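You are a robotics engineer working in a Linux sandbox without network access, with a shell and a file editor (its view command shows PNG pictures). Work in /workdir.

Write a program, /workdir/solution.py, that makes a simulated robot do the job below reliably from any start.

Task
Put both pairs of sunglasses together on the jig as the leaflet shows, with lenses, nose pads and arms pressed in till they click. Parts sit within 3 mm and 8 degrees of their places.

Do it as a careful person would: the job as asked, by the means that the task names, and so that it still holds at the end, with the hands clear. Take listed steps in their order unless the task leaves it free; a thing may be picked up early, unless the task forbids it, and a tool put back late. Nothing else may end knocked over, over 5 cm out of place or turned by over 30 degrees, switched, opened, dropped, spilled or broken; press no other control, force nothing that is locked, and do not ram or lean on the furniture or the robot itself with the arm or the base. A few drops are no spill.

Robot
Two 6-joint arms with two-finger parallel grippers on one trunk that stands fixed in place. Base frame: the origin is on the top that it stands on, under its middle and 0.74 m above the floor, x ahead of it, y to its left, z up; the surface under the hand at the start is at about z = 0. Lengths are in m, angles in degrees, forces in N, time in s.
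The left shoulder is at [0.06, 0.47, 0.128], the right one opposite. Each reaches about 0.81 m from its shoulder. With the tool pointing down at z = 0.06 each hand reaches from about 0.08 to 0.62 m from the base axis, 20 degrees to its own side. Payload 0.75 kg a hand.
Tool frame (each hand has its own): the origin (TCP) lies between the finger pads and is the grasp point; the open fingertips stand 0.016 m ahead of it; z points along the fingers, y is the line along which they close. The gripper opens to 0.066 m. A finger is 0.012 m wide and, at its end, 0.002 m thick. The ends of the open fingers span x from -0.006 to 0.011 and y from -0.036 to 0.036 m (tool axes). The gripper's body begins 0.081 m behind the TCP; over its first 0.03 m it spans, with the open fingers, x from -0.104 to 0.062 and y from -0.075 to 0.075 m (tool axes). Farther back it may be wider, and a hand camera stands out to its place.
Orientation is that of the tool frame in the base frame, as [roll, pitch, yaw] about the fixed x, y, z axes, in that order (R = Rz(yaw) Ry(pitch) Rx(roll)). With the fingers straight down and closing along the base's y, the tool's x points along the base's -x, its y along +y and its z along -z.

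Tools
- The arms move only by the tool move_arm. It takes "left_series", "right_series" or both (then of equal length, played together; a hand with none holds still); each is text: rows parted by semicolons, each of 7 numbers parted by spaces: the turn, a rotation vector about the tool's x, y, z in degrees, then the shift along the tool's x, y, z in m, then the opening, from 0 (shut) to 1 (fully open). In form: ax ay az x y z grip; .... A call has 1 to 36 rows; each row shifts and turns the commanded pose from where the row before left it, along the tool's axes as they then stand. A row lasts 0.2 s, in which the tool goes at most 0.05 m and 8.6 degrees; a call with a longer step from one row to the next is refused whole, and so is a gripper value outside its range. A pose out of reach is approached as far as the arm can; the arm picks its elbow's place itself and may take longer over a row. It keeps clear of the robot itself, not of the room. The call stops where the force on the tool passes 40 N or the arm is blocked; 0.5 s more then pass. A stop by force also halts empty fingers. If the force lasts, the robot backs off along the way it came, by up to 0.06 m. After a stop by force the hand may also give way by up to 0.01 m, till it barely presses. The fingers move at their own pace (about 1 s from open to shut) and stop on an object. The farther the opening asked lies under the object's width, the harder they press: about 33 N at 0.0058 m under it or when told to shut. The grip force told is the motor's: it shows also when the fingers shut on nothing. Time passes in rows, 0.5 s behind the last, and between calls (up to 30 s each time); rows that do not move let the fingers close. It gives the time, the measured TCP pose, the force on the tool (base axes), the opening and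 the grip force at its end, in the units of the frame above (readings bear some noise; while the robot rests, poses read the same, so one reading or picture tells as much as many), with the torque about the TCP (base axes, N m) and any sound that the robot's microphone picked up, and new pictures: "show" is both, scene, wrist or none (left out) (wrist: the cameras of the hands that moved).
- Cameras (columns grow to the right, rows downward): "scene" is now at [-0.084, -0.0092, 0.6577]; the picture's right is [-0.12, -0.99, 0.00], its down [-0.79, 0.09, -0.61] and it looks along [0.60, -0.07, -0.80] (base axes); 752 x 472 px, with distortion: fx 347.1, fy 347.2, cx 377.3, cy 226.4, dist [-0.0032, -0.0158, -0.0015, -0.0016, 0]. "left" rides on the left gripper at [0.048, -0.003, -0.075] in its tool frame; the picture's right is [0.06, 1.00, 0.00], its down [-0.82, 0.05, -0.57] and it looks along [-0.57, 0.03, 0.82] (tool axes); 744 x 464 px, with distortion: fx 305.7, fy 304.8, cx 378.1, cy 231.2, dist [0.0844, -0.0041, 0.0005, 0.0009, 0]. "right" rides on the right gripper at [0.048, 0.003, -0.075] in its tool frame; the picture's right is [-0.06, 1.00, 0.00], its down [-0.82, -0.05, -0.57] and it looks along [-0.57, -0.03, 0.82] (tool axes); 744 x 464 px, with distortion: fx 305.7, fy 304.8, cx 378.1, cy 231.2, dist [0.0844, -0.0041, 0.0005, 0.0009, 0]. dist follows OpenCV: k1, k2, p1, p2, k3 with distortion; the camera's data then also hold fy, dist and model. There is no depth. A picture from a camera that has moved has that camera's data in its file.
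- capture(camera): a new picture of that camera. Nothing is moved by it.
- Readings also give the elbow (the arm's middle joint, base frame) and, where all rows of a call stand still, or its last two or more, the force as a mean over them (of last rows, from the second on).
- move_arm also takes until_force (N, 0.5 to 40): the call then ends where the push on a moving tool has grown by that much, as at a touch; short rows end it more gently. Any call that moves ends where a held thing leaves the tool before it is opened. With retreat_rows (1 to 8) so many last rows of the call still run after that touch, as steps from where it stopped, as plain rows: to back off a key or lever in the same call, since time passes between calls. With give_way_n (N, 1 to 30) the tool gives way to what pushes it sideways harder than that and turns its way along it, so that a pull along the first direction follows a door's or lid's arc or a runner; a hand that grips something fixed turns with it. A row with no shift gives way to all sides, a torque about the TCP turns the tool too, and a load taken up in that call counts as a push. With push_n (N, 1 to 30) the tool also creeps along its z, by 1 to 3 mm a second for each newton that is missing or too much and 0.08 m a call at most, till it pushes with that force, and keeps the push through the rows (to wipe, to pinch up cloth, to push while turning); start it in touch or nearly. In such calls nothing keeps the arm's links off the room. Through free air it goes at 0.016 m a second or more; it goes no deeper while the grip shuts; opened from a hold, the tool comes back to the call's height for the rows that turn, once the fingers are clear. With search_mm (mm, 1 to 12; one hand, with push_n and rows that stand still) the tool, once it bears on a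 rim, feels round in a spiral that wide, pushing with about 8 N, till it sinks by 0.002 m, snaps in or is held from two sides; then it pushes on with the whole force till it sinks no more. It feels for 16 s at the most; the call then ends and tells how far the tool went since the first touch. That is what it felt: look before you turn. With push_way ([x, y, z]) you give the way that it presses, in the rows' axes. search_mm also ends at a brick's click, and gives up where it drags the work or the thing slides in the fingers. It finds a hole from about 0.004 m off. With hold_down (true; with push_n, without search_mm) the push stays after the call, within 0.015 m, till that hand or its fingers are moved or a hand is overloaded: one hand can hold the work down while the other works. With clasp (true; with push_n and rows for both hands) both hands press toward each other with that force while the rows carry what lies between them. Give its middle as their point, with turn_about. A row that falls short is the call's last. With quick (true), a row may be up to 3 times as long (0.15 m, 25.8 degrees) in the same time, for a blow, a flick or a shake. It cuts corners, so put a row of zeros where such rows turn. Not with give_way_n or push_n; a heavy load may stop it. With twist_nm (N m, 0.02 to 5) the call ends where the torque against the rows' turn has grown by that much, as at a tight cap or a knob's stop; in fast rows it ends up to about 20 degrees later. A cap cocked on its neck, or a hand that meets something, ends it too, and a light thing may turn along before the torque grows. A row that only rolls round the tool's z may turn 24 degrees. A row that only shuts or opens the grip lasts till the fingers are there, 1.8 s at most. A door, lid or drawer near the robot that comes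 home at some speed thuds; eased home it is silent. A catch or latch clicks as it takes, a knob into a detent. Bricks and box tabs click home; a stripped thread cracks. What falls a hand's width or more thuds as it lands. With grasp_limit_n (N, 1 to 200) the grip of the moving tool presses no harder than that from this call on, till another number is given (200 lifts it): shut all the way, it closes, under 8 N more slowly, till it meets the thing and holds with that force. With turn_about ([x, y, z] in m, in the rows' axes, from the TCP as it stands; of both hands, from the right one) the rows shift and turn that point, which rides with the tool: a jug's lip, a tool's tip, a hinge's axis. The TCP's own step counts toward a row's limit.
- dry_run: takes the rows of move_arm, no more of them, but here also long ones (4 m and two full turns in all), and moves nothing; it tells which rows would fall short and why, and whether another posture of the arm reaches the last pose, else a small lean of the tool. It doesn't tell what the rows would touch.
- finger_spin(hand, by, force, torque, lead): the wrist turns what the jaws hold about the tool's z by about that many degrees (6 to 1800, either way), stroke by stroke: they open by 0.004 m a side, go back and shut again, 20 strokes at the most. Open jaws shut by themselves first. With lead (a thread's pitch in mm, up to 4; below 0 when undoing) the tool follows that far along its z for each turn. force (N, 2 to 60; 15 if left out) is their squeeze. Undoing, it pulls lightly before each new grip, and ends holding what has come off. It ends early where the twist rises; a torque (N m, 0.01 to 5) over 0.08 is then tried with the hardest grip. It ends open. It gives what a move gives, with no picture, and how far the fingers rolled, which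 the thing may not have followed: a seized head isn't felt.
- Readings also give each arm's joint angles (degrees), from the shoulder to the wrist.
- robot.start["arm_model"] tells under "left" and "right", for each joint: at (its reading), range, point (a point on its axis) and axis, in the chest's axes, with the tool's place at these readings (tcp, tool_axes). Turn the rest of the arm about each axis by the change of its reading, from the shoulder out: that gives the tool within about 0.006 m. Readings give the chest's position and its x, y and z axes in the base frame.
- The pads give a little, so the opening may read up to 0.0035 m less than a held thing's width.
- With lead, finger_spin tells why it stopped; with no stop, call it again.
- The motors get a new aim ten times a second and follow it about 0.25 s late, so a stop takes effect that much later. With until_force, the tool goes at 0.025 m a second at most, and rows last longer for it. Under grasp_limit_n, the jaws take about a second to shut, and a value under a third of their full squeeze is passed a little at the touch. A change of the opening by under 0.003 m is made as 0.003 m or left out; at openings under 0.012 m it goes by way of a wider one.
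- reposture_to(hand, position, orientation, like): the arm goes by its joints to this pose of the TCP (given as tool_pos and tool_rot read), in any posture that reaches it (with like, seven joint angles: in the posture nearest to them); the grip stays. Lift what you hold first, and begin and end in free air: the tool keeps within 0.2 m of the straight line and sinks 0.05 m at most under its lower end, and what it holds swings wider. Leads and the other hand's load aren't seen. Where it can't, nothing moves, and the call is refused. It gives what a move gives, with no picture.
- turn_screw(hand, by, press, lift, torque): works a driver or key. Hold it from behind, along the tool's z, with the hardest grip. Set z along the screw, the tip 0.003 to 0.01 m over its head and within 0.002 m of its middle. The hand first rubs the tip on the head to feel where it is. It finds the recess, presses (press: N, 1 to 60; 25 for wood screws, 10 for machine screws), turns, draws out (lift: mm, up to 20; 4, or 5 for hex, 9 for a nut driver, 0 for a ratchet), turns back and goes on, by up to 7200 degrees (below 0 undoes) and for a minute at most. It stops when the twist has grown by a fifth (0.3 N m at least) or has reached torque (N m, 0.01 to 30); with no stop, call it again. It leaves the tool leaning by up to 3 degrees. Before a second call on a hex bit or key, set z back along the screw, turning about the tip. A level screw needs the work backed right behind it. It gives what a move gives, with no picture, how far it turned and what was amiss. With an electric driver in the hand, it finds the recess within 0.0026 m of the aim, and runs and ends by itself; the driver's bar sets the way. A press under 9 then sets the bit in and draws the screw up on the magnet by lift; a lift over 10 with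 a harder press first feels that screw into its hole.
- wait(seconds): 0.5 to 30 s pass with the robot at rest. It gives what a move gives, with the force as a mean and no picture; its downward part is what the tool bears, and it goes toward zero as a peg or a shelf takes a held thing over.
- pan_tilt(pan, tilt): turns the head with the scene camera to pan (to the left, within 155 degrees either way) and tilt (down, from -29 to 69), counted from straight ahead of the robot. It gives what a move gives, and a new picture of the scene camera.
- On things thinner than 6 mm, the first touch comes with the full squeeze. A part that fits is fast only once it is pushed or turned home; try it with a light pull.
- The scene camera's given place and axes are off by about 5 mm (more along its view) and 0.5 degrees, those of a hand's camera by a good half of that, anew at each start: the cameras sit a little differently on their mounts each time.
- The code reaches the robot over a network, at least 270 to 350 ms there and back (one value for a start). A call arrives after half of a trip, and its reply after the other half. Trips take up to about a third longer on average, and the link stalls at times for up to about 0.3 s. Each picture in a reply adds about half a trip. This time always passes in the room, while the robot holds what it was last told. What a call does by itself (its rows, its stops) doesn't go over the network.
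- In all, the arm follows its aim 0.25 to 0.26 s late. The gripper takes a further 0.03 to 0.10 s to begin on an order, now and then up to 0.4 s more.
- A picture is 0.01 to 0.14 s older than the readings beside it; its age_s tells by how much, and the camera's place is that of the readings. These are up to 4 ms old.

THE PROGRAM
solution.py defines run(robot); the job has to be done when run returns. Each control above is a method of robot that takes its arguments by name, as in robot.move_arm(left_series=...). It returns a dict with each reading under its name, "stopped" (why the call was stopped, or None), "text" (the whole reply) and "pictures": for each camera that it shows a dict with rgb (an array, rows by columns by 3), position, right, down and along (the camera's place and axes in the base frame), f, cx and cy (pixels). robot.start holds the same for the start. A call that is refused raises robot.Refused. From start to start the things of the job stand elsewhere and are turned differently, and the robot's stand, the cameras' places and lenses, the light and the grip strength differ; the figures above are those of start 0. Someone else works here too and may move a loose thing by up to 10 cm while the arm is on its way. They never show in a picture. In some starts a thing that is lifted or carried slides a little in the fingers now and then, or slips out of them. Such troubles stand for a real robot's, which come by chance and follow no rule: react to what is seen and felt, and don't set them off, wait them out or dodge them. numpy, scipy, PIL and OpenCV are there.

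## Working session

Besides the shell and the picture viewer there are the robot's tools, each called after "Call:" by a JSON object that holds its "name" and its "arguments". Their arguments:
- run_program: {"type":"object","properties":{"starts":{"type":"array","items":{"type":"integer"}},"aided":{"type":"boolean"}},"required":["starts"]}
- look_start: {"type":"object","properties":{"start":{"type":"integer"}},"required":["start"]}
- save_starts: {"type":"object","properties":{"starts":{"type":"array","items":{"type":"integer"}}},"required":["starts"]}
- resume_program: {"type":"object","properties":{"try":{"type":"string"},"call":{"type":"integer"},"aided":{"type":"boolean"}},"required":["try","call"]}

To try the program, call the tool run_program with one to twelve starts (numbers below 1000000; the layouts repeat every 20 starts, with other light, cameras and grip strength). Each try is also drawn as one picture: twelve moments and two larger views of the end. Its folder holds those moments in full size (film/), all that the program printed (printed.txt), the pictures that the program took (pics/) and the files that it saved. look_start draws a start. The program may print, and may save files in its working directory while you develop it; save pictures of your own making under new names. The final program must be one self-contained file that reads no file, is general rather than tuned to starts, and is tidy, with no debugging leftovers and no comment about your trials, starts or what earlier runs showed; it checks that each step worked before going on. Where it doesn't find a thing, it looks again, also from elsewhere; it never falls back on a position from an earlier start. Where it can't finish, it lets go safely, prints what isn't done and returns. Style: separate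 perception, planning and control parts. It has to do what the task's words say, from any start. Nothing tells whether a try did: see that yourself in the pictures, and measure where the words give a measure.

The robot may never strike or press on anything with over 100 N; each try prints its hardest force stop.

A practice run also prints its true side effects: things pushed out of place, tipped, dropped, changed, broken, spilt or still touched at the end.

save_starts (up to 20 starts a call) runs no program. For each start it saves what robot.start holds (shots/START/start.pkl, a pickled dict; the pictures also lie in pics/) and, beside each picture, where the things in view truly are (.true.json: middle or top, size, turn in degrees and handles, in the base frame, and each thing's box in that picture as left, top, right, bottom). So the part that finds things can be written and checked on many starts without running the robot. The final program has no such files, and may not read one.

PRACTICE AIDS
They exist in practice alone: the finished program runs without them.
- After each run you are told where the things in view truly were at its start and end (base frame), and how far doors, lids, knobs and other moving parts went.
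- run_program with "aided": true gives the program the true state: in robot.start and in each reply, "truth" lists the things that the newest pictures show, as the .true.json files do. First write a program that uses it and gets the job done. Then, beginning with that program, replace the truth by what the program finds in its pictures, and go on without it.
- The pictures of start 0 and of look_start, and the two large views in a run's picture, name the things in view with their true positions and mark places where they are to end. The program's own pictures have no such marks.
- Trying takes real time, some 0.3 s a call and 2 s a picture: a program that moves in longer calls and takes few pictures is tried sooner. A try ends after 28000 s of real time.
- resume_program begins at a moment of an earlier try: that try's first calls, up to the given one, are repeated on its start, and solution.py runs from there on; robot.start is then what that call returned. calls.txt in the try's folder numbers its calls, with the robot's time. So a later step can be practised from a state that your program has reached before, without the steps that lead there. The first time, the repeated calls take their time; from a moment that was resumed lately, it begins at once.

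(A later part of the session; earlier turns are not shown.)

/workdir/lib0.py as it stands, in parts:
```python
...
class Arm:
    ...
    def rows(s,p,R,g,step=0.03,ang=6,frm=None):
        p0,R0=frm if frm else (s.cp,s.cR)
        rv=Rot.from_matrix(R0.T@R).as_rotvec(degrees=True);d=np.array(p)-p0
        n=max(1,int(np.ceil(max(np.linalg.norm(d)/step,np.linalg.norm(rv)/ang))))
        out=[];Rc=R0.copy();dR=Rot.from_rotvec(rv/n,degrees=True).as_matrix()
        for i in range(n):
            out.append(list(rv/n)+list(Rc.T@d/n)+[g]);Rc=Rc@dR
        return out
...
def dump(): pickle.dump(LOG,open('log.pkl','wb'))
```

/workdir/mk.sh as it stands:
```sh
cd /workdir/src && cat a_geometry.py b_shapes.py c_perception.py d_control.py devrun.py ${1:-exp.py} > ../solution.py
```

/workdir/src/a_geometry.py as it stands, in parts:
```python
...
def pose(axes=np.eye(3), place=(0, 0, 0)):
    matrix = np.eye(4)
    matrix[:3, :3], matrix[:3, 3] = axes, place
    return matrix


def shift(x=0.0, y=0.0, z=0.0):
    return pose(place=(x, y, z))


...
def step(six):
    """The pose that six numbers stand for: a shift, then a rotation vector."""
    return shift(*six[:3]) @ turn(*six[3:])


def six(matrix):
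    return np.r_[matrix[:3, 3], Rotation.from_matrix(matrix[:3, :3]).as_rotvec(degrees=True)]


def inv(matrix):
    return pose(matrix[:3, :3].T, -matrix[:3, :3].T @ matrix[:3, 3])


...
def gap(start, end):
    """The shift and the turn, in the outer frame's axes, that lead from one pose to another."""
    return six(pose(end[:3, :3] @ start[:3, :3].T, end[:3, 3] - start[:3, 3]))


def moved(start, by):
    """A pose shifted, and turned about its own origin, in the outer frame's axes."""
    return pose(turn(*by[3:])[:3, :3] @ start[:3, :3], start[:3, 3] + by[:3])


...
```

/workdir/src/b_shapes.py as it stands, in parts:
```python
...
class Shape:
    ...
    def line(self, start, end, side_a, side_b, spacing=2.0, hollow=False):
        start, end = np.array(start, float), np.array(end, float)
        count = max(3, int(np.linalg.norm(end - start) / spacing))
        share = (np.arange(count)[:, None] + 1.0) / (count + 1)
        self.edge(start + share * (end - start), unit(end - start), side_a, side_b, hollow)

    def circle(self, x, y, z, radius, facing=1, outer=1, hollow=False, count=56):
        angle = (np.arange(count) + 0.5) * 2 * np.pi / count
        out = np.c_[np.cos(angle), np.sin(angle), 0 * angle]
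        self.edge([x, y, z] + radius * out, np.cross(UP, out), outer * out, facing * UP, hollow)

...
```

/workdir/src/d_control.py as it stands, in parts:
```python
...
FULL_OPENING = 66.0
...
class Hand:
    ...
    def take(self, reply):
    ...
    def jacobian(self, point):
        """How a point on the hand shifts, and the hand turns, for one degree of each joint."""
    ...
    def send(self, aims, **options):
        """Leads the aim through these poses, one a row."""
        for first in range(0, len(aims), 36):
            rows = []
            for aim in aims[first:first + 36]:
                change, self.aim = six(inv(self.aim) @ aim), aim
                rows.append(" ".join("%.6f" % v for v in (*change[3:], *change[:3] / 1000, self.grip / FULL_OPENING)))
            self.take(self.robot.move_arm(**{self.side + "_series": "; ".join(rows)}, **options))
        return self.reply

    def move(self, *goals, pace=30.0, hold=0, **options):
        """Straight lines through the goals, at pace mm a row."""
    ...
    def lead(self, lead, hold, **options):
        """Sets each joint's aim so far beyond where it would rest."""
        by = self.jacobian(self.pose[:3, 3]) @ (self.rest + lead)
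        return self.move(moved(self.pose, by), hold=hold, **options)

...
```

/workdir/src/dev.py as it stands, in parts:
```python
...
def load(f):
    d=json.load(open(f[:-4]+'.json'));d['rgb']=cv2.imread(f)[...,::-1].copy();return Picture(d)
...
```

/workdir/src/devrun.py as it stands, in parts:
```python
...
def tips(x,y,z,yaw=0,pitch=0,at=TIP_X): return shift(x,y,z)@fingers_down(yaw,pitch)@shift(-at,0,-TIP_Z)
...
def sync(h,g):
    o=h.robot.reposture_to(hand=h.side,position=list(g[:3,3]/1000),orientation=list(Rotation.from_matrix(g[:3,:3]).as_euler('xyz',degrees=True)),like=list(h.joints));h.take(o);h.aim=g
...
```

View /tmp/m.png

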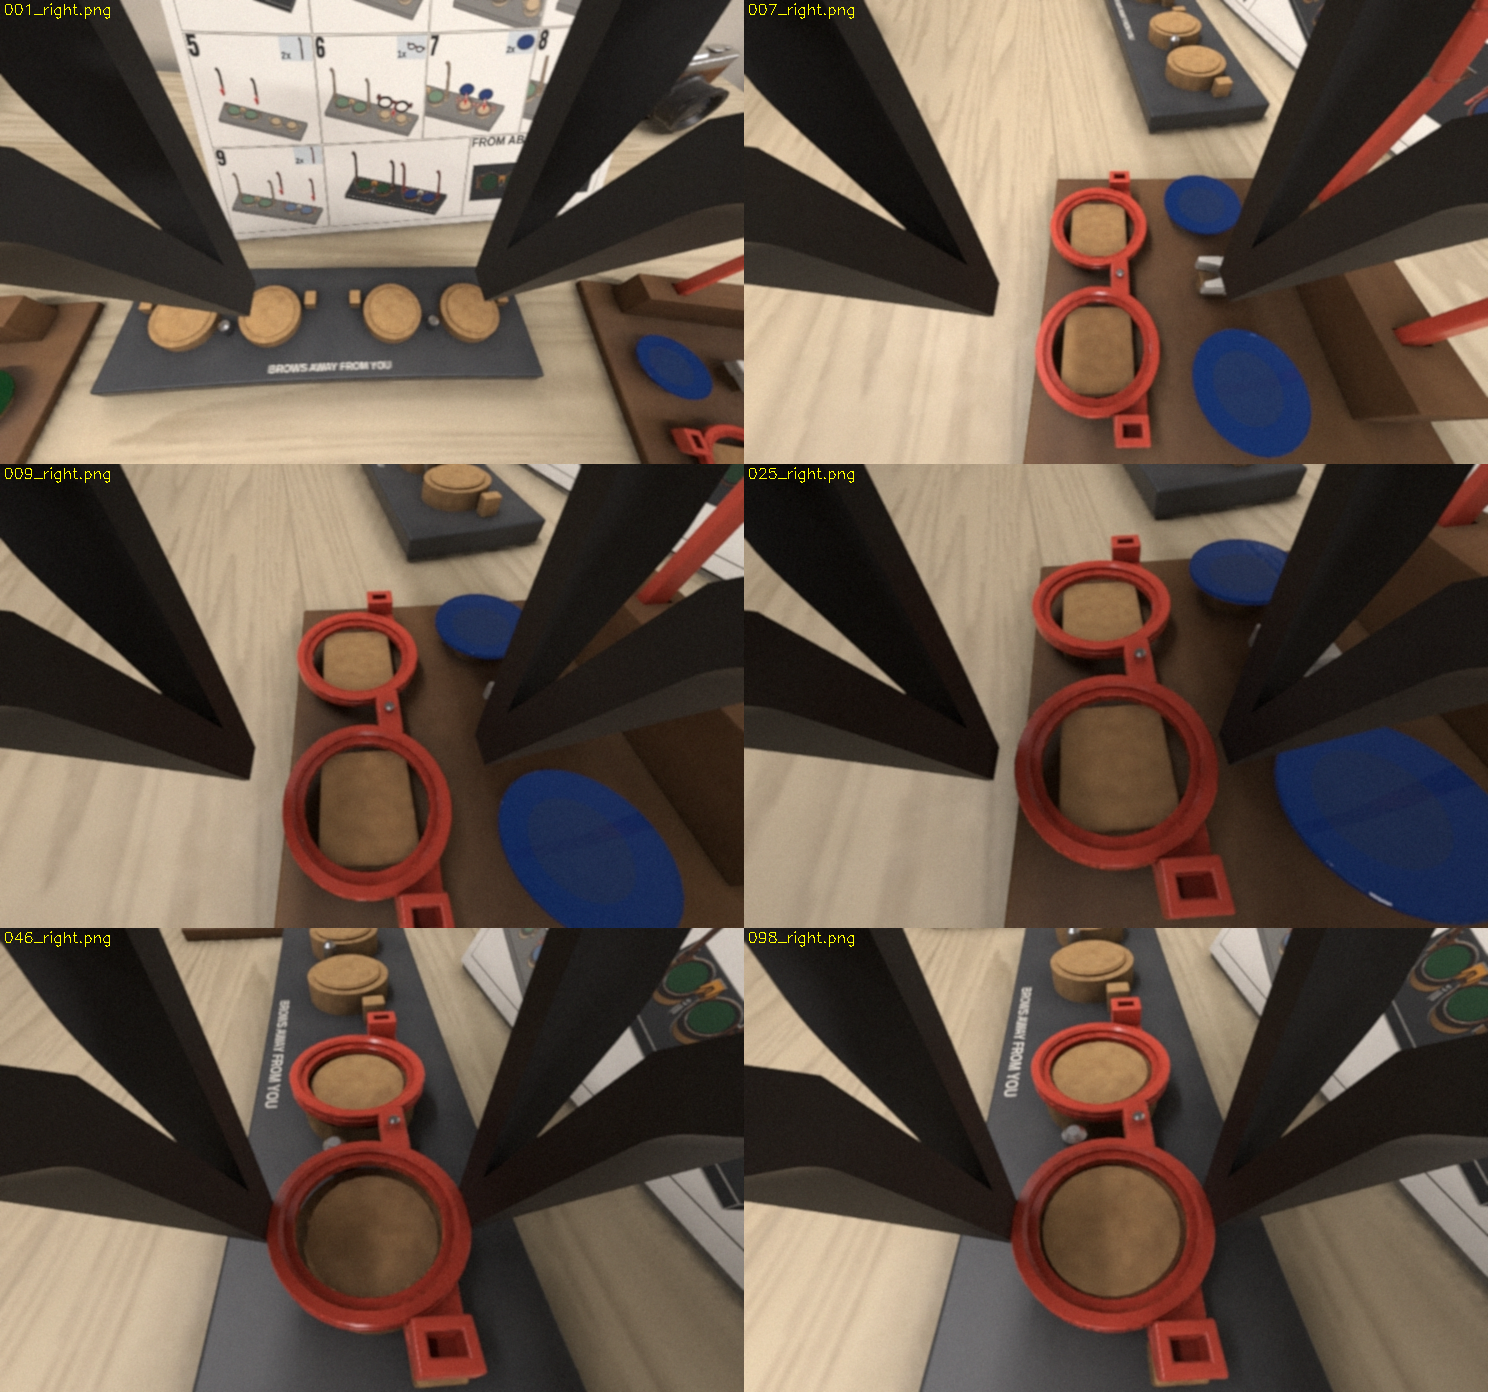

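```bash
cd /workdir; cat runs/017_start0/printed.txt; sed -n '/^def run/,$p' runs/016_start0/solution.py; cat runs/016_start0/printed.txt | head -70; head -c 1500 runs/017_start0/calls.txt
```

```text
still [0.82 1.55 0.73] [-0.6  0.4 -6.5 -0.8  0.4  0. ]
still [0.66 1.   0.46] [-0.4  0.  -6.7 -0.9  0.4  0. ]
still [0.52 0.86 0.27] [-0.5 -0.2 -6.9 -0.9  0.4  0. ]
still [0.33 0.68 0.18] [-0.5 -0.4 -7.  -1.   0.4  0. ]
still [0.31 0.42 0.18] [-0.6 -0.5 -7.1 -1.   0.4  0. ]
still [0.1  0.51 0.04] [-0.7 -0.4 -7.3 -1.   0.4  0. ]
ramp 0 [0.18 0.08 0.05] [-0.7 -0.5 -7.3 -1.   0.4  0. ]
ramp 1 [ 0.12  0.19 -0.16] [-0.7 -0.6 -7.4 -1.1  0.4  0. ]
ramp 2 [-0.06  0.14 -0.08] [-0.7 -0.6 -7.4 -1.1  0.4  0. ]
ramp 3 [-1.18 -2.25 -0.64] [-0.6 -0.4 -7.3 -1.   0.4  0. ]
ramp 4 [-1.35 -2.58 -0.88] [-0.5 -0.2 -7.1 -1.   0.4  0. ]
ramp 5 [-2.12 -3.73 -1.8 ] [-0.6 -0.4 -6.6 -1.1  0.4  0. ]
ramp 6 [-1.08 -2.06 -0.62] [-0.5 -0.2 -6.4 -1.1  0.4  0. ]
ramp 7 [-0.78 -1.54 -0.35] [-0.4 -0.1 -6.4 -1.1  0.4  0. ]
ramp 8 [-0.63 -0.96 -0.14] [-0.3  0.  -6.4 -1.1  0.4  0. ]
ramp 9 [-0.13 -0.33  0.61] [-0.4  0.1 -6.6 -1.1  0.4  0. ]
ramp 10 [-0.01 -0.5   0.44] [-0.3  0.2 -6.9 -1.1  0.4  0. ]
ramp 11 [-1.87 -3.82 -1.34] [-0.3  0.6 -6.7 -1.   0.4  0. ]
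ramp 12 [-0.18 -0.72  0.45] [-0.3  0.7 -6.8 -1.   0.4  0. ]
ramp 13 [-0.27 -0.85  0.36] [-0.5  0.9 -7.  -1.1  0.4  0. ]
ramp 14 [-0.28 -0.61  0.22] [-0.5  1.  -7.2 -1.1  0.4  0. ]
ramp 15 [-0.16 -0.75  0.44] [-0.6  1.  -7.3 -1.1  0.4  0. ]
ramp 16 [0.06 0.2  0.35] [-0.5  1.  -7.4 -1.1  0.4  0. ]
ramp 17 [0.09 0.07 0.17] [-0.5  0.9 -7.5 -1.1  0.4  0. ]
ramp 18 [1.55 3.28 1.5 ] [-0.6  0.4 -7.8 -1.2  0.4  0. ]
ramp 19 [-0.06  0.14 -0.24] [-0.6  0.3 -7.8 -1.2  0.4  0. ]
ramp 20 [0.76 1.35 0.71] [-0.6  0.2 -8.  -1.2  0.4  0. ]
ramp 21 [0.3  0.91 0.66] [-0.4  0.1 -8.  -1.2  0.4  0. ]
ramp 22 [1.43 2.65 0.91] [-0.5  -0.1  -8.2  -1.2   0.5   0.01]
ramp 23 [1.07 2.07 0.62] [-0.5  -0.4  -8.3  -1.2   0.5   0.01]
tiny shift 8.64 [ 0.2 -0.2  0.3 -0.  -0.1 -0.1]
tiny turn 5.76 [-0.3   0.    0.    0.2   0.09 -5.5 ]
shift 18.72 [-19.4    3.2   -3.8   -0.69   0.17   0.01]
turn 18.72 [ -0.8   -1.2    1.2   -0.25  -0.56 -18.7 ]
loops [-1.   -3.2  -6.4  -0.9   0.7  -0.29]
loops [-1.3 -3.5 -5.9 -0.7  0.5 -0.4]
loops [-2.  -1.6 -6.9 -0.9  0.6 -0.1]
def run(robot):
    rng=np.random.default_rng(1);log=[]
    h=Hand(robot,'right');g=tips(260,-100,160,0,0);h.move(g);sync(h,g)
    J=h.jacobian(h.pose[:3,3])
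    for j,amp in ((5,1.),(0,.5),(2,1.)):
        seq=list(np.r_[np.arange(0,1.01,.125),np.arange(.875,-1.01,-.125)]*amp)+list(rng.uniform(-1,1,25)*amp)
        for c in seq:
            a=moved(g,J[:,j]*c);h.send([moved(a,J[:,1]*.5),a,a,a]);log.append((j,c,np.linalg.solve(J,gap(g,h.pose)),h.reply['right_mean force'],h.reply['right_moment'],h.reply['time_s']))
    pickle.dump(log,open('log.pkl','wb'))
1 1.5 s move_arm
2 2.6 s reposture_to
3 5.8 s move_arm
4 9.0 s move_arm
5 12.2 s move_arm
6 15.5 s move_arm
7 18.7 s move_arm
8 21.9 s move_arm
9 22.9 s move_arm
10 26.2 s move_arm
11 27.2 s move_arm
12 30.4 s move_arm
13 31.4 s move_arm
14 34.7 s move_arm
15 35.7 s move_arm
16 38.9 s move_arm
17 39.9 s move_arm
18 43.1 s move_arm
19 44.2 s move_arm
20 47.4 s move_arm
21 48.4 s move_arm
22 51.6 s move_arm
23 52.7 s move_arm
24 55.9 s move_arm
25 56.9 s move_arm
26 60.1 s move_arm
27 61.2 s move_arm
28 64.4 s move_arm
29 65.4 s move_arm
30 68.7 s move_arm
31 69.7 s move_arm
32 72.9 s move_arm
33 74.0 s move_arm
34 77.2 s move_arm
35 78.2 s move_arm
36 81.4 s move_arm
37 82.4 s move_arm
38 85.7 s move_arm
39 86.7 s move_arm
40 89.9 s move_arm
41 90.9 s move_arm
42 94.1 s move_arm
43 95.2 s move_arm
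44 98.4 s move_arm
45 99.4 s move_arm
46 102.6 s move_arm
47 103.7 s move_arm
48 106.9 s move_arm
49 107.9 s move_arm
50 111.1 s move_arm
51 112.2 s move_arm
52 115.4 s move_arm
53 116.4 s move_arm
54 119.6 s move_arm
55 120.6 s move_arm
56 123.8 s move_arm
57 131.9 s move_arm
58 139.9 s move_arm
59 147.9 s move_arm
60 155.9 s move_arm
61 163.9 s move_arm
62 172.0 s move_arm
63 180.0 s move_arm
64 188.0 s move_arm
65 196.1 s move_arm
66 204.1 s move_arm
67 212.1 s move_arm
68 220.1 s move_arm
69 228.2 s move_arm
70 236.2 s move_arm
71 237.5 s reposture_to
72 241.7 s move_arm
73 243.1 s move_arm
74 247.1 s move_arm
75 248.5 s move_arm
76 252.5 s move_arm
77 254.0 s move_arm
```

```bash
cd /workdir; cat > src/exp.py <<'EOF'
def run(robot):
    h=Hand(robot,'right');g=tips(260,-100,160,0,0);h.move(g);sync(h,g);log=[]
    def raw(tag,*rows,n=6):
        h.take(robot.move_arm(right_series='; '.join([r+' 1' for r in rows]+['0 0 0 0 0 0 1']*n)))
        J=h.jacobian(h.pose[:3,3]);f=np.array(h.reply.get('right_mean force',h.force));m=np.array(h.reply['right_moment'])
        tau=J[:3].T@f/1000*57.3+J[3:].T@m
        log.append((tag,h.reply['time_s'],f,m,tau,np.linalg.solve(J,gap(g,h.pose)),gap(g,h.pose)))
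    for k in range(3): raw('still',n=36)
    for k in range(12): raw('same','0 0 0 0 0.0001 0','0 0 0 0 -0.0001 0')
    for k in range(12): raw('same2','0 0 0 0 0.002 0','0 0 0 0 -0.002 0')
    for rep in range(2):
        for s in (1,-1,-1,1):
            for k in range(8): raw('y%+d'%s,'0 0 0 0 %.4f 0'%(s*0.0002))
    pickle.dump(log,open('log.pkl','wb'))
EOF
sh mk.sh
```

```text
(no output)
```

Call:
{"name": "run_program", "arguments": {"starts": [0]}}

```text
start 0: the program ran to its end; ended at 227 s after 93 calls; force stops 0; side effects: none; picture: runs/018_start0/film.png
truly, at the start (base frame, m): tortoiseshell sunglasses front middle [0.232, 0.282, 0.026], turned -88.0 degrees; coral sunglasses front middle [0.239, -0.307, 0.026], turned -98.0 degrees; green lens middle [0.293, 0.334, 0.023], turned -88.0 degrees; green lens middle [0.297, 0.234, 0.023], turned -88.0 degrees; orange nose pad middle [0.294, 0.284, 0.025], turned -88.0 degrees; tortoiseshell sunglasses arm middle [0.338, 0.32, 0.08], turned -88.0 degrees; tortoiseshell sunglasses arm middle [0.34, 0.25, 0.08], turned -88.0 degrees; blue lens middle [0.308, -0.266, 0.023], turned -98.0 degrees; blue lens middle [0.294, -0.365, 0.023], turned -98.0 degrees; white nose pad middle [0.301, -0.316, 0.025], turned -98.0 degrees; coral sunglasses arm middle [0.35, -0.288, 0.08], turned -98.0 degrees; coral sunglasses arm middle [0.34, -0.357, 0.08], turned -98.0 degrees; sunglasses jig middle [0.35, 0.0, 0.018], turned -90.0 degrees; tortoiseshell parts board middle [0.287, 0.284, 0.022], turned -88.0 degrees; leaflet middle [0.556, -0.084, 0.133], turned -85.0 degrees; coral parts board middle [0.293, -0.315, 0.022], turned -98.0 degrees
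truly, at the end (base frame, m): tortoiseshell sunglasses front middle [0.232, 0.282, 0.026], turned -88.0 degrees; coral sunglasses front middle [0.239, -0.307, 0.026], turned -98.0 degrees; green lens middle [0.293, 0.334, 0.023], turned -88.0 degrees; green lens middle [0.297, 0.234, 0.023], turned -88.0 degrees; orange nose pad middle [0.294, 0.284, 0.025], turned -88.0 degrees; tortoiseshell sunglasses arm middle [0.338, 0.32, 0.08], turned -88.0 degrees; tortoiseshell sunglasses arm middle [0.34, 0.25, 0.08], turned -88.0 degrees; blue lens middle [0.308, -0.266, 0.023], turned -98.0 degrees; blue lens middle [0.294, -0.365, 0.023], turned -98.0 degrees; white nose pad middle [0.301, -0.316, 0.025], turned -98.0 degrees; coral sunglasses arm middle [0.35, -0.288, 0.08], turned -98.0 degrees; coral sunglasses arm middle [0.34, -0.357, 0.08], turned -98.0 degrees; sunglasses jig middle [0.35, 0.0, 0.018], turned -90.0 degrees; tortoiseshell parts board middle [0.287, 0.284, 0.022], turned -88.0 degrees; coral parts board middle [0.293, -0.315, 0.022], turned -98.0 degrees; leaflet middle [0.556, -0.084, 0.133], turned -85.0 degrees
```

```bash
cd /workdir; python -c "
import pickle,numpy as np
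np.set_printoptions(precision=2,suppress=True,linewidth=170)
for tag,t,f,m,tau,q,g in pickle.load(open('runs/018_start0/log.pkl','rb')): print(tag,f,tau[:3],q[:3],g[:3])
"
```

```text
still [0.58 1.26 0.47] [ 0.04 -0.21 -0.54] [0.12 0.75 0.23] [-0.7 -0.1 -6.7]
still [0.3  0.6  0.24] [-0.04 -0.11 -0.26] [0.12 0.74 0.3 ] [-0.8 -0.5 -7. ]
still [0.14 0.28 0.21] [ 0.03 -0.1  -0.16] [0.11 0.74 0.36] [-0.7 -0.6 -7.3]
same [-0.31  0.15  0.13] [ 0.14 -0.03 -0.01] [0.13 0.8  0.29] [-0.7 -0.6 -7.4]
same [-0.29 -0.1   0.06] [ 0.1  -0.05  0.02] [0.12 0.79 0.32] [-0.7 -0.7 -7.4]
same [-0.65 -1.17 -1.01] [-0.04  0.28  0.52] [0.11 0.79 0.29] [-0.6 -0.7 -7.3]
same [-0.32 -0.96 -0.95] [-0.08  0.22  0.37] [0.11 0.79 0.27] [-0.6 -0.7 -7.2]
same [0.6  1.07 0.57] [-0.01 -0.18 -0.45] [0.11 0.79 0.29] [-0.6 -0.7 -7.3]
same [-0.22  0.17  0.38] [ 0.11 -0.14 -0.11] [0.11 0.79 0.29] [-0.6 -0.7 -7.3]
same [0.14 0.14 0.17] [-0.04 -0.05 -0.08] [0.1  0.78 0.33] [-0.6 -0.8 -7.4]
same [-0.09 -0.04  0.26] [ 0.01 -0.1  -0.05] [0.1  0.78 0.33] [-0.6 -0.8 -7.4]
same [0.94 1.56 0.78] [-0.02 -0.22 -0.63] [0.12 0.77 0.36] [-0.7 -0.8 -7.5]
same [-0.37 -0.53 -0.56] [0.05 0.15 0.26] [0.11 0.76 0.38] [-0.7 -0.9 -7.5]
same [-0.97 -1.93 -1.21] [-0.05  0.31  0.75] [0.1  0.78 0.33] [-0.6 -0.8 -7.4]
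same [-0.47 -0.46 -0.77] [0.08 0.2  0.28] [0.1  0.77 0.3 ] [-0.6 -0.8 -7.2]
same2 [0.51 1.15 0.91] [ 0.03 -0.27 -0.5 ] [0.12 0.77 0.32] [-0.7 -0.8 -7.3]
same2 [-0.54 -1.21 -0.47] [-0.02  0.2   0.51] [0.12 0.74 0.36] [-0.8 -0.9 -7.3]
same2 [0.08 0.62 0.62] [ 0.12 -0.17 -0.25] [0.12 0.74 0.36] [-0.8 -0.9 -7.3]
same2 [0.39 0.79 0.71] [ 0.01 -0.18 -0.33] [0.11 0.75 0.36] [-0.7 -0.9 -7.4]
same2 [ 0.01 -0.05 -0.47] [-0.    0.15  0.1 ] [0.11 0.75 0.35] [-0.7 -0.9 -7.3]
same2 [0.29 0.56 0.58] [ 0.01 -0.09 -0.2 ] [0.11 0.75 0.36] [-0.7 -0.9 -7.4]
same2 [-0.86 -1.7  -0.15] [-0.05  0.02  0.52] [0.1  0.78 0.33] [-0.6 -0.8 -7.4]
same2 [1.03 1.58 0.9 ] [-0.05 -0.2  -0.61] [0.12 0.77 0.34] [-0.7 -0.8 -7.4]
same2 [0.32 0.72 0.84] [ 0.02 -0.26 -0.37] [0.12 0.77 0.36] [-0.7 -0.8 -7.5]
same2 [-1.05 -1.57 -0.26] [0.1  0.05 0.54] [0.1  0.78 0.34] [-0.6 -0.8 -7.5]
same2 [0.04 0.41 0.44] [ 0.07 -0.14 -0.19] [0.11 0.8  0.32] [-0.6 -0.7 -7.5]
same2 [-1.09 -2.27 -0.66] [-0.06  0.14  0.75] [0.1  0.82 0.26] [-0.5 -0.6 -7.4]
y+1 [-0.87 -1.84 -0.56] [-0.03  0.15  0.64] [0.1  0.85 0.23] [-0.4 -0.5 -7.4]
y+1 [-0.61 -1.5  -0.42] [-0.09  0.12  0.52] [0.11 0.86 0.19] [-0.4 -0.4 -7.3]
y+1 [-1.33 -2.54 -1.39] [-0.02  0.36  0.98] [0.11 0.83 0.21] [-0.5 -0.5 -7.2]
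y+1 [-0.44 -1.04 -0.42] [-0.02  0.15  0.4 ] [0.12 0.85 0.17] [-0.5 -0.4 -7.1]
y+1 [-1.16 -2.01 -0.87] [0.04 0.23 0.76] [0.11 0.87 0.13] [-0.4 -0.3 -7.1]
y+1 [-1.01 -1.82 -0.77] [0.01 0.22 0.7 ] [0.12 0.89 0.09] [-0.4 -0.2 -7. ]
y+1 [-1.08 -1.79 -0.68] [0.04 0.17 0.66] [0.11 0.92 0.05] [-0.3 -0.1 -7. ]
y+1 [-0.74 -1.49 -0.51] [0.03 0.09 0.48] [ 0.14  0.93 -0.03] [-0.4  0.1 -6.7]
y-1 [-0.73 -1.28 -0.35] [0.02 0.06 0.42] [ 0.14  0.95 -0.05] [-0.4  0.2 -6.7]
y-1 [-0.48 -1.2  -0.25] [-0.04  0.03  0.35] [ 0.14  0.95 -0.05] [-0.4  0.2 -6.7]
y-1 [-0.49 -1.16 -0.23] [-0.07  0.04  0.36] [ 0.15  0.97 -0.08] [-0.4  0.3 -6.7]
y-1 [-0.08 -1.   -0.36] [-0.14  0.06  0.26] [ 0.16  0.96 -0.06] [-0.5  0.3 -6.7]
y-1 [0.83 1.08 0.48] [-0.1  -0.14 -0.45] [ 0.16  0.96 -0.05] [-0.5  0.3 -6.8]
y-1 [0.52 1.04 0.35] [ 0.01 -0.08 -0.36] [ 0.17  0.95 -0.02] [-0.6  0.3 -6.9]
y-1 [0.28 0.74 0.51] [ 0.08 -0.16 -0.31] [0.17 0.94 0.02] [-0.6  0.2 -7. ]
y-1 [1.61 3.05 1.56] [ 0.05 -0.42 -1.18] [0.17 0.9  0.1 ] [-0.7  0.  -7.1]
y-1 [1.39 2.75 1.28] [ 0.07 -0.35 -1.04] [0.18 0.98 0.06] [-0.6  0.  -7.5]
y-1 [1.07 2.31 0.98] [ 0.09 -0.26 -0.84] [0.16 0.95 0.14] [-0.6 -0.2 -7.7]
y-1 [0.83 1.24 0.26] [-0.05 -0.06 -0.44] [0.18 0.94 0.15] [-0.7 -0.2 -7.7]
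y-1 [1.93 4.05 2.03] [ 0.09 -0.54 -1.52] [0.14 0.9  0.25] [-0.6 -0.2 -7.9]
y-1 [1.29 2.48 0.8 ] [ 0.02 -0.25 -0.93] [0.16 0.87 0.31] [-0.8 -0.6 -8. ]
y-1 [1.   2.31 0.6 ] [ 0.12 -0.11 -0.73] [0.15 0.85 0.34] [-0.8 -0.7 -8. ]
y-1 [1.06 1.93 0.38] [-0.02 -0.08 -0.65] [0.11 0.87 0.33] [-0.8 -0.8 -8.1]
y-1 [1.78 2.88 1.09] [-0.1  -0.27 -1.07] [0.11 0.83 0.39] [-0.9 -1.  -8.1]
y+1 [1.23 2.87 1.04] [ 0.12 -0.25 -0.98] [0.07 0.77 0.49] [-0.8 -1.4 -8.2]
y+1 [1.38 2.27 0.88] [-0.06 -0.23 -0.85] [0.06 0.76 0.53] [-0.8 -1.5 -8.3]
y+1 [0.18 1.01 0.52] [ 0.15 -0.15 -0.35] [0.06 0.76 0.53] [-0.8 -1.5 -8.3]
y+1 [0.2  0.71 0.04] [ 0.08  0.08 -0.12] [0.05 0.74 0.56] [-0.8 -1.6 -8.3]
y+1 [ 0.31  0.69 -0.03] [ 0.02  0.11 -0.11] [0.05 0.74 0.56] [-0.8 -1.6 -8.3]
y+1 [0.12 0.71 0.27] [ 0.12 -0.06 -0.21] [0.04 0.75 0.53] [-0.7 -1.6 -8.2]
y+1 [0.14 0.5  0.22] [ 0.04 -0.07 -0.18] [0.04 0.75 0.53] [-0.7 -1.6 -8.2]
y+1 [0.07 0.64 0.08] [ 0.09  0.   -0.15] [0.04 0.75 0.53] [-0.7 -1.6 -8.2]
y+1 [-1.18 -1.95 -1.34] [0.05 0.4  0.86] [0.08 0.71 0.56] [-0.7 -1.6 -8.1]
y+1 [-1.01 -1.7  -0.65] [0.02 0.14 0.6 ] [0.09 0.75 0.47] [-0.6 -1.4 -7.9]
y+1 [-0.67 -1.77 -0.87] [-0.1   0.17  0.58] [0.07 0.71 0.51] [-0.6 -1.3 -7.8]
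y+1 [-2.01 -4.43 -2.32] [-0.12  0.67  1.72] [0.1  0.73 0.37] [-0.7 -1.  -7.3]
y+1 [-1.94 -4.01 -1.93] [-0.1   0.51  1.5 ] [0.1  0.77 0.27] [-0.6 -0.8 -7. ]
y+1 [-2.07 -3.83 -1.44] [-0.    0.36  1.38] [0.12 0.82 0.18] [-0.6 -0.5 -6.9]
y+1 [-1.42 -2.87 -1.18] [-0.06  0.33  1.07] [0.12 0.91 0.07] [-0.4 -0.1 -7. ]
y+1 [-1.59 -2.88 -1.19] [0.01 0.32 1.08] [0.11 0.86 0.11] [-0.4  0.  -6.9]
y-1 [-1.34 -2.53 -1.02] [-0.03  0.26  0.92] [0.1  0.88 0.06] [-0.3  0.1 -6.8]
y-1 [-1.08 -2.04 -0.64] [-0.01  0.13  0.69] [0.11 0.9  0.03] [-0.3  0.2 -6.8]
y-1 [-0.47 -0.59 -0.02] [ 0.06 -0.08  0.12] [0.1  0.91 0.02] [-0.2  0.2 -6.8]
y-1 [-0.37 -0.38  0.02] [ 0.07 -0.05  0.1 ] [0.1  0.91 0.02] [-0.2  0.2 -6.8]
y-1 [-0.31 -0.29 -0.1 ] [ 0.07 -0.01  0.09] [0.09 0.89 0.04] [-0.2  0.1 -6.8]
y-1 [-0.42 -0.43 -0.19] [0.11 0.02 0.15] [ 0.11  0.95 -0.04] [-0.2  0.1 -6.8]
y-1 [1.3  2.8  1.23] [ 0.08 -0.35 -1.05] [0.11 0.94 0.01] [-0.2  0.  -7. ]
y-1 [2.02 3.69 1.87] [ 0.05 -0.53 -1.45] [0.11 0.9  0.11] [-0.3 -0.2 -7.2]
y-1 [1.91 3.53 1.78] [ 0.   -0.5  -1.39] [0.11 0.87 0.22] [-0.4 -0.4 -7.5]
y-1 [1.66 2.74 1.37] [-0.11 -0.4  -1.11] [0.12 0.87 0.22] [-0.5 -0.7 -7.5]
y-1 [ 0.3   0.3  -0.12] [-0.03  0.03 -0.09] [0.12 0.87 0.22] [-0.5 -0.7 -7.5]
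y-1 [1.48 2.68 0.82] [-0.02 -0.2  -0.94] [0.08 0.86 0.25] [-0.6 -0.9 -7.6]
y-1 [1.42 2.51 0.96] [-0.02 -0.26 -0.94] [0.07 0.85 0.29] [-0.6 -1.  -7.7]
y-1 [0.94 2.28 0.4 ] [ 0.12 -0.03 -0.66] [0.06 0.83 0.32] [-0.6 -1.1 -7.7]
y-1 [1.   1.94 0.19] [-0.    0.01 -0.58] [0.05 0.76 0.46] [-0.7 -1.5 -7.9]
y-1 [0.67 1.83 0.37] [ 0.11 -0.09 -0.58] [0.05 0.76 0.46] [-0.7 -1.5 -7.9]
y+1 [0.63 1.48 0.4 ] [ 0.1  -0.05 -0.45] [0.04 0.74 0.48] [-0.7 -1.6 -7.9]
y+1 [0.63 1.02 0.23] [-0.   -0.01 -0.31] [0.04 0.72 0.51] [-0.7 -1.7 -7.9]
y+1 [ 0.26  0.9  -0.06] [ 0.11  0.05 -0.21] [0.04 0.72 0.49] [-0.7 -1.7 -7.8]
y+1 [0.15 0.49 0.04] [ 0.05  0.03 -0.1 ] [0.04 0.72 0.49] [-0.7 -1.7 -7.8]
y+1 [-0.87 -1.95 -1.04] [-0.08  0.31  0.77] [0.03 0.74 0.44] [-0.6 -1.6 -7.7]
y+1 [-0.9  -1.44 -0.84] [0.04 0.26 0.62] [0.08 0.72 0.43] [-0.6 -1.5 -7.5]
y+1 [-0.97 -1.4  -0.88] [0.05 0.26 0.62] [0.07 0.75 0.38] [-0.5 -1.4 -7.4]
y+1 [-0.71 -1.25 -0.6 ] [-0.    0.15  0.47] [0.08 0.71 0.39] [-0.6 -1.2 -7.2]
```

```bash
cd /workdir; python - <<'EOF'
s=open('src/d_control.py').read()
old=s[s.index("            rows = []\n"):s.index("            self.take(self.robot.move_arm")]
new='''            rows = []
            for aim in aims[first:first + 36]:
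                change = six(inv(self.aim) @ aim)
                change = np.r_[np.round(change[:3], 1), np.round(change[3:], 2)]
                self.aim = self.aim @ step(change)
                rows.append("%.2f %.2f %.2f %.4f %.4f %.4f %.3f" % (*change[3:], *change[:3] / 1000, self.grip / FULL_OPENING))
'''
open('src/d_control.py','w').write(s.replace(old,new))
EOF
cat > src/exp.py <<'EOF'
def run(robot):
    rng=np.random.default_rng(2);log=[]
    for side,g in (('right',tips(260,-130,160,40,0)),('left',tips(330,150,160,-90,0))):
        h=Hand(robot,side);sync(h,g)
        def rec(tag):
            J=h.jacobian(h.pose[:3,3]);f=np.array(h.reply.get(side+'_mean force',h.force));m=np.array(h.reply[side+'_moment'])
            tau=J[:3].T@f/1000*57.3+J[3:].T@m
            log.append((side,tag,h.reply['time_s'],tau,np.linalg.solve(J,gap(h.pose,h.aim)),np.linalg.solve(J,gap(g,h.pose))))
        J=h.jacobian(g[:3,3])
        for k in range(26):
            c=rng.uniform(-1,1,6)*np.array([.5,1.3,.8,.8,.8,.8])*(1 if k%2 else 2.5)
            h.send([moved(g,J@c)]);h.send([h.aim]*3);rec('a')
            if k%2: h.send([h.aim]*10);rec('b')
        sync(h,g);rec('s')
        h.move(shift(y=-150 if side=='right' else 150,z=100)@g)
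    pickle.dump(log,open('log.pkl','wb'))
EOF
sh mk.sh
```

```text
(no output)
```

Call:
{"name": "run_program", "arguments": {"starts": [0,5]}}

```text
start 0: the program ran to its end; ended at 212 s after 136 calls; force stops 0; side effects: none; picture: runs/019_start0/film.png
truly, at the start (base frame, m): tortoiseshell sunglasses front middle [0.232, 0.282, 0.026], turned -88.0 degrees; coral sunglasses front middle [0.239, -0.307, 0.026], turned -98.0 degrees; green lens middle [0.293, 0.334, 0.023], turned -88.0 degrees; green lens middle [0.297, 0.234, 0.023], turned -88.0 degrees; orange nose pad middle [0.294, 0.284, 0.025], turned -88.0 degrees; tortoiseshell sunglasses arm middle [0.338, 0.32, 0.08], turned -88.0 degrees; tortoiseshell sunglasses arm middle [0.34, 0.25, 0.08], turned -88.0 degrees; blue lens middle [0.308, -0.266, 0.023], turned -98.0 degrees; blue lens middle [0.294, -0.365, 0.023], turned -98.0 degrees; white nose pad middle [0.301, -0.316, 0.025], turned -98.0 degrees; coral sunglasses arm middle [0.35, -0.288, 0.08], turned -98.0 degrees; coral sunglasses arm middle [0.34, -0.357, 0.08], turned -98.0 degrees; sunglasses jig middle [0.35, 0.0, 0.018], turned -90.0 degrees; tortoiseshell parts board middle [0.287, 0.284, 0.022], turned -88.0 degrees; leaflet middle [0.556, -0.084, 0.133], turned -85.0 degrees; coral parts board middle [0.293, -0.315, 0.022], turned -98.0 degrees
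truly, at the end (base frame, m): tortoiseshell sunglasses front middle [0.232, 0.282, 0.026], turned -88.0 degrees; coral sunglasses front middle [0.239, -0.307, 0.026], turned -98.0 degrees; green lens middle [0.293, 0.334, 0.023], turned -88.0 degrees; green lens middle [0.297, 0.234, 0.023], turned -88.0 degrees; orange nose pad middle [0.294, 0.284, 0.025], turned -88.0 degrees; tortoiseshell sunglasses arm middle [0.338, 0.32, 0.08], turned -88.0 degrees; tortoiseshell sunglasses arm middle [0.34, 0.25, 0.08], turned -88.0 degrees; blue lens middle [0.308, -0.266, 0.023], turned -98.0 degrees; blue lens middle [0.294, -0.365, 0.023], turned -98.0 degrees; white nose pad middle [0.301, -0.316, 0.025], turned -98.0 degrees; coral sunglasses arm middle [0.35, -0.288, 0.08], turned -98.0 degrees; coral sunglasses arm middle [0.34, -0.357, 0.08], turned -98.0 degrees; tortoiseshell parts board middle [0.287, 0.284, 0.022], turned -88.0 degrees; coral parts board middle [0.293, -0.315, 0.022], turned -98.0 degrees; sunglasses jig middle [0.35, 0.0, 0.018], turned -90.0 degrees; leaflet middle [0.556, -0.084, 0.133], turned -85.0 degrees

start 5: the program ran to its end; ended at 219 s after 136 calls; force stops 0; side effects: none; picture: runs/019_start5/film.png
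truly, at the start (base frame, m): tortoiseshell sunglasses front middle [0.311, 0.253, 0.026], turned -72.0 degrees; coral sunglasses front middle [0.21, -0.344, 0.026], turned -99.0 degrees; green lens middle [0.355, 0.321, 0.023], turned -72.0 degrees; green lens middle [0.386, 0.226, 0.023], turned -72.0 degrees; orange nose pad middle [0.37, 0.273, 0.025], turned -72.0 degrees; tortoiseshell sunglasses arm middle [0.402, 0.32, 0.08], turned -72.0 degrees; tortoiseshell sunglasses arm middle [0.424, 0.254, 0.08], turned -72.0 degrees; blue lens middle [0.28, -0.304, 0.023], turned -99.0 degrees; blue lens middle [0.264, -0.403, 0.023], turned -99.0 degrees; white nose pad middle [0.271, -0.354, 0.025], turned -99.0 degrees; coral sunglasses arm middle [0.321, -0.326, 0.08], turned -99.0 degrees; coral sunglasses arm middle [0.31, -0.395, 0.08], turned -99.0 degrees; sunglasses jig middle [0.35, -0.05, 0.018], turned -90.0 degrees; tortoiseshell parts board middle [0.363, 0.271, 0.022], turned -72.0 degrees; leaflet middle [0.596, -0.147, 0.133], turned -93.0 degrees; coral parts board middle [0.264, -0.352, 0.022], turned -99.0 degrees
truly, at the end (base frame, m): tortoiseshell sunglasses front middle [0.311, 0.253, 0.026], turned -72.0 degrees; coral sunglasses front middle [0.21, -0.344, 0.026], turned -99.0 degrees; green lens middle [0.355, 0.321, 0.023], turned -72.0 degrees; green lens middle [0.386, 0.226, 0.023], turned -72.0 degrees; orange nose pad middle [0.37, 0.273, 0.025], turned -72.0 degrees; tortoiseshell sunglasses arm middle [0.402, 0.32, 0.08], turned -72.0 degrees; tortoiseshell sunglasses arm middle [0.424, 0.254, 0.08], turned -72.0 degrees; blue lens middle [0.28, -0.304, 0.023], turned -99.0 degrees; blue lens middle [0.264, -0.403, 0.023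], turned -99.0 degrees; white nose pad middle [0.271, -0.354, 0.025], turned -99.0 degrees; coral sunglasses arm middle [0.321, -0.326, 0.08], turned -99.0 degrees; coral sunglasses arm middle [0.31, -0.395, 0.08], turned -99.0 degrees; tortoiseshell parts board middle [0.363, 0.271, 0.022], turned -72.0 degrees; coral parts board middle [0.264, -0.352, 0.022], turned -99.0 degrees; sunglasses jig middle [0.35, -0.05, 0.018], turned -90.0 degrees; leaflet middle [0.596, -0.147, 0.133], turned -93.0 degrees
```

```bash
cd /workdir; cat plot.py | head -30; cat > t.py <<'EOF'
import pickle,numpy as np,cv2
np.set_printoptions(precision=3,suppress=True,linewidth=170)
rows=[]
for st in (0,5):
  L=pickle.load(open(f'runs/019_start{st}/log.pkl','rb'))
  for side in ('right','left'):
    l=[x for x in L if x[0]==side and x[1]!='s']
    tau=np.array([x[3] for x in l]);lead=np.array([x[4] for x in l]);q=np.array([x[5] for x in l]);t=np.array([x[2] for x in l])
    b=np.array([i for i,x in enumerate(l) if x[1]=='b'])
    print(st,side);ims=[]
    for j in range(6):
        A=np.c_[-tau[:,j],np.ones(len(l))];c=np.linalg.lstsq(A,lead[:,j],rcond=None)[0]
        v=(q[b,j]-q[b-1,j])/(t[b]-t[b-1]);tm=-(tau[b,j]+tau[b-1,j])/2;cr=v@tm/(tm@tm)
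        print(j,'kp %.2f rest %.2f res %.3f'%(1/c[0],c[1],(A@c-lead[:,j]).std()),'lim',np.sort(-tau[:,j])[[0,3,-4,-1]]*c[0],'tau %.1f'%(c[0]/cr))
        im=np.full((240,240,3),255,np.uint8);cv2.line(im,(120,0),(120,240),(200,200,200));cv2.line(im,(0,120),(240,120),(200,200,200))
        for i,(a,y) in enumerate(zip(lead[:,j],-tau[:,j]/np.abs(tau[:,j]).max())): cv2.circle(im,(int(120+a*70),int(120-y*110)),2,(0,0,255) if i in b else (0,0,0),-1)
        ims.append(im)
    rows.append(np.hstack(ims))
    print([ (x[3],x[4]) for x in L if x[0]==side and x[1]=='s'])
cv2.imwrite('/tmp/m.png',np.vstack(rows))
EOF
python t.py
```

```text
import cv2,numpy as np
def plot(series,w=480,h=300,title=''):
    im=np.full((h,w,3),255,np.uint8);X=np.concatenate([s[0] for s in series]);Y=np.concatenate([s[1] for s in series])
    x0,x1,y0,y1=X.min(),X.max()+1e-9,Y.min(),Y.max()+1e-9
    for k,(x,y) in enumerate(series):
        P=np.c_[20+(x-x0)/(x1-x0)*(w-40),h-20-(y-y0)/(y1-y0)*(h-40)].astype(np.int32);c=[(0,0,220),(0,150,0),(220,0,0),(0,0,0),(200,0,200),(0,160,200)][k%6]
        cv2.polylines(im,[P],False,c,1,cv2.LINE_AA)
        for p in P: cv2.circle(im,tuple(p),1,c,-1)
    cv2.putText(im,'%s x %.2f..%.2f y %.2f..%.2f'%(title,x0,x1,y0,y1),(5,12),0,.42,(0,0,0));return im
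0 right
0 kp 0.89 rest -0.14 res 0.140 lim [-0.162 -0.073  0.149  0.293] tau 8.6
1 kp 1.71 rest -0.80 res 0.522 lim [-0.763 -0.665  0.4    0.564] tau 28.8
2 kp 5.79 rest -0.40 res 0.287 lim [-0.369 -0.304  0.36   0.407] tau 12.1
3 kp 0.97 rest 0.02 res 0.146 lim [-0.118 -0.076  0.075  0.161] tau 13.1
4 kp 17.42 rest -0.05 res 0.203 lim [-0.08  -0.067  0.077  0.096] tau 4.7
5 kp 0.77 rest -0.13 res 0.234 lim [-0.087 -0.048  0.023  0.055] tau 23.7
[(array([ 0.197, -0.048,  0.703,  0.051,  0.68 ,  0.001]), array([-0.156,  0.013, -0.659,  0.122,  0.075,  0.227]))]
0 left
0 kp 1.09 rest 0.04 res 0.124 lim [-0.176 -0.094  0.072  0.155] tau 25.7
1 kp 2.19 rest -0.92 res 0.579 lim [-0.667 -0.547  0.331  0.479] tau 26.1
2 kp 4.77 rest -0.26 res 0.183 lim [-0.474 -0.444  0.476  0.516] tau 15.1
3 kp 0.57 rest 0.06 res 0.118 lim [-0.226 -0.161  0.104  0.218] tau 323.2
4 kp 84.01 rest -0.16 res 0.215 lim [-0.018 -0.017  0.02   0.022] tau 1.9
5 kp 0.42 rest 0.03 res 0.174 lim [-0.094 -0.062  0.076  0.143] tau -140.1
[(array([-0.096,  0.524,  1.08 , -0.136,  0.65 , -0.018]), array([ 0.181, -0.859, -0.793, -0.006, -0.051,  0.07 ]))]
5 right
0 kp 1.30 rest 0.01 res 0.162 lim [-0.15  -0.098  0.1    0.194] tau 21.0
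1 kp 1.90 rest -0.76 res 0.502 lim [-0.637 -0.547  0.382  0.472] tau 47.0
2 kp 5.40 rest -0.33 res 0.273 lim [-0.397 -0.311  0.39   0.396] tau 7.4
3 kp 1.06 rest -0.00 res 0.162 lim [-0.09  -0.053  0.085  0.119] tau -24.2
4 kp 97.15 rest -0.12 res 0.265 lim [-0.012 -0.011  0.015  0.018] tau 4.6
5 kp 0.82 rest -0.01 res 0.218 lim [-0.061 -0.036  0.026  0.035] tau -3.8
[(array([-0.21 , -0.167,  0.926, -0.152,  0.695,  0.002]), array([-0.23 , -0.288, -0.216, -0.004, -0.128,  0.372]))]
5 left
0 kp 1.10 rest -0.04 res 0.171 lim [-0.179 -0.121  0.119  0.135] tau 22.0
1 kp 1.97 rest -0.83 res 0.551 lim [-0.587 -0.351  0.289  0.398] tau 185.3
2 kp 5.12 rest -0.41 res 0.331 lim [-0.385 -0.337  0.406  0.415] tau 13.0
3 kp 1.91 rest -0.01 res 0.129 lim [-0.057 -0.032  0.062  0.079] tau 119.0
4 kp 41.74 rest -0.08 res 0.267 lim [-0.032 -0.026  0.037  0.042] tau 3.9
5 kp 0.26 rest -0.08 res 0.250 lim [-0.204 -0.12   0.129  0.237] tau 29.7
[(array([ 0.087,  0.204,  0.244, -0.015,  0.207,  0.011]), array([-0.068, -0.713, -0.779,  0.224,  0.12 , -0.206]))]
```

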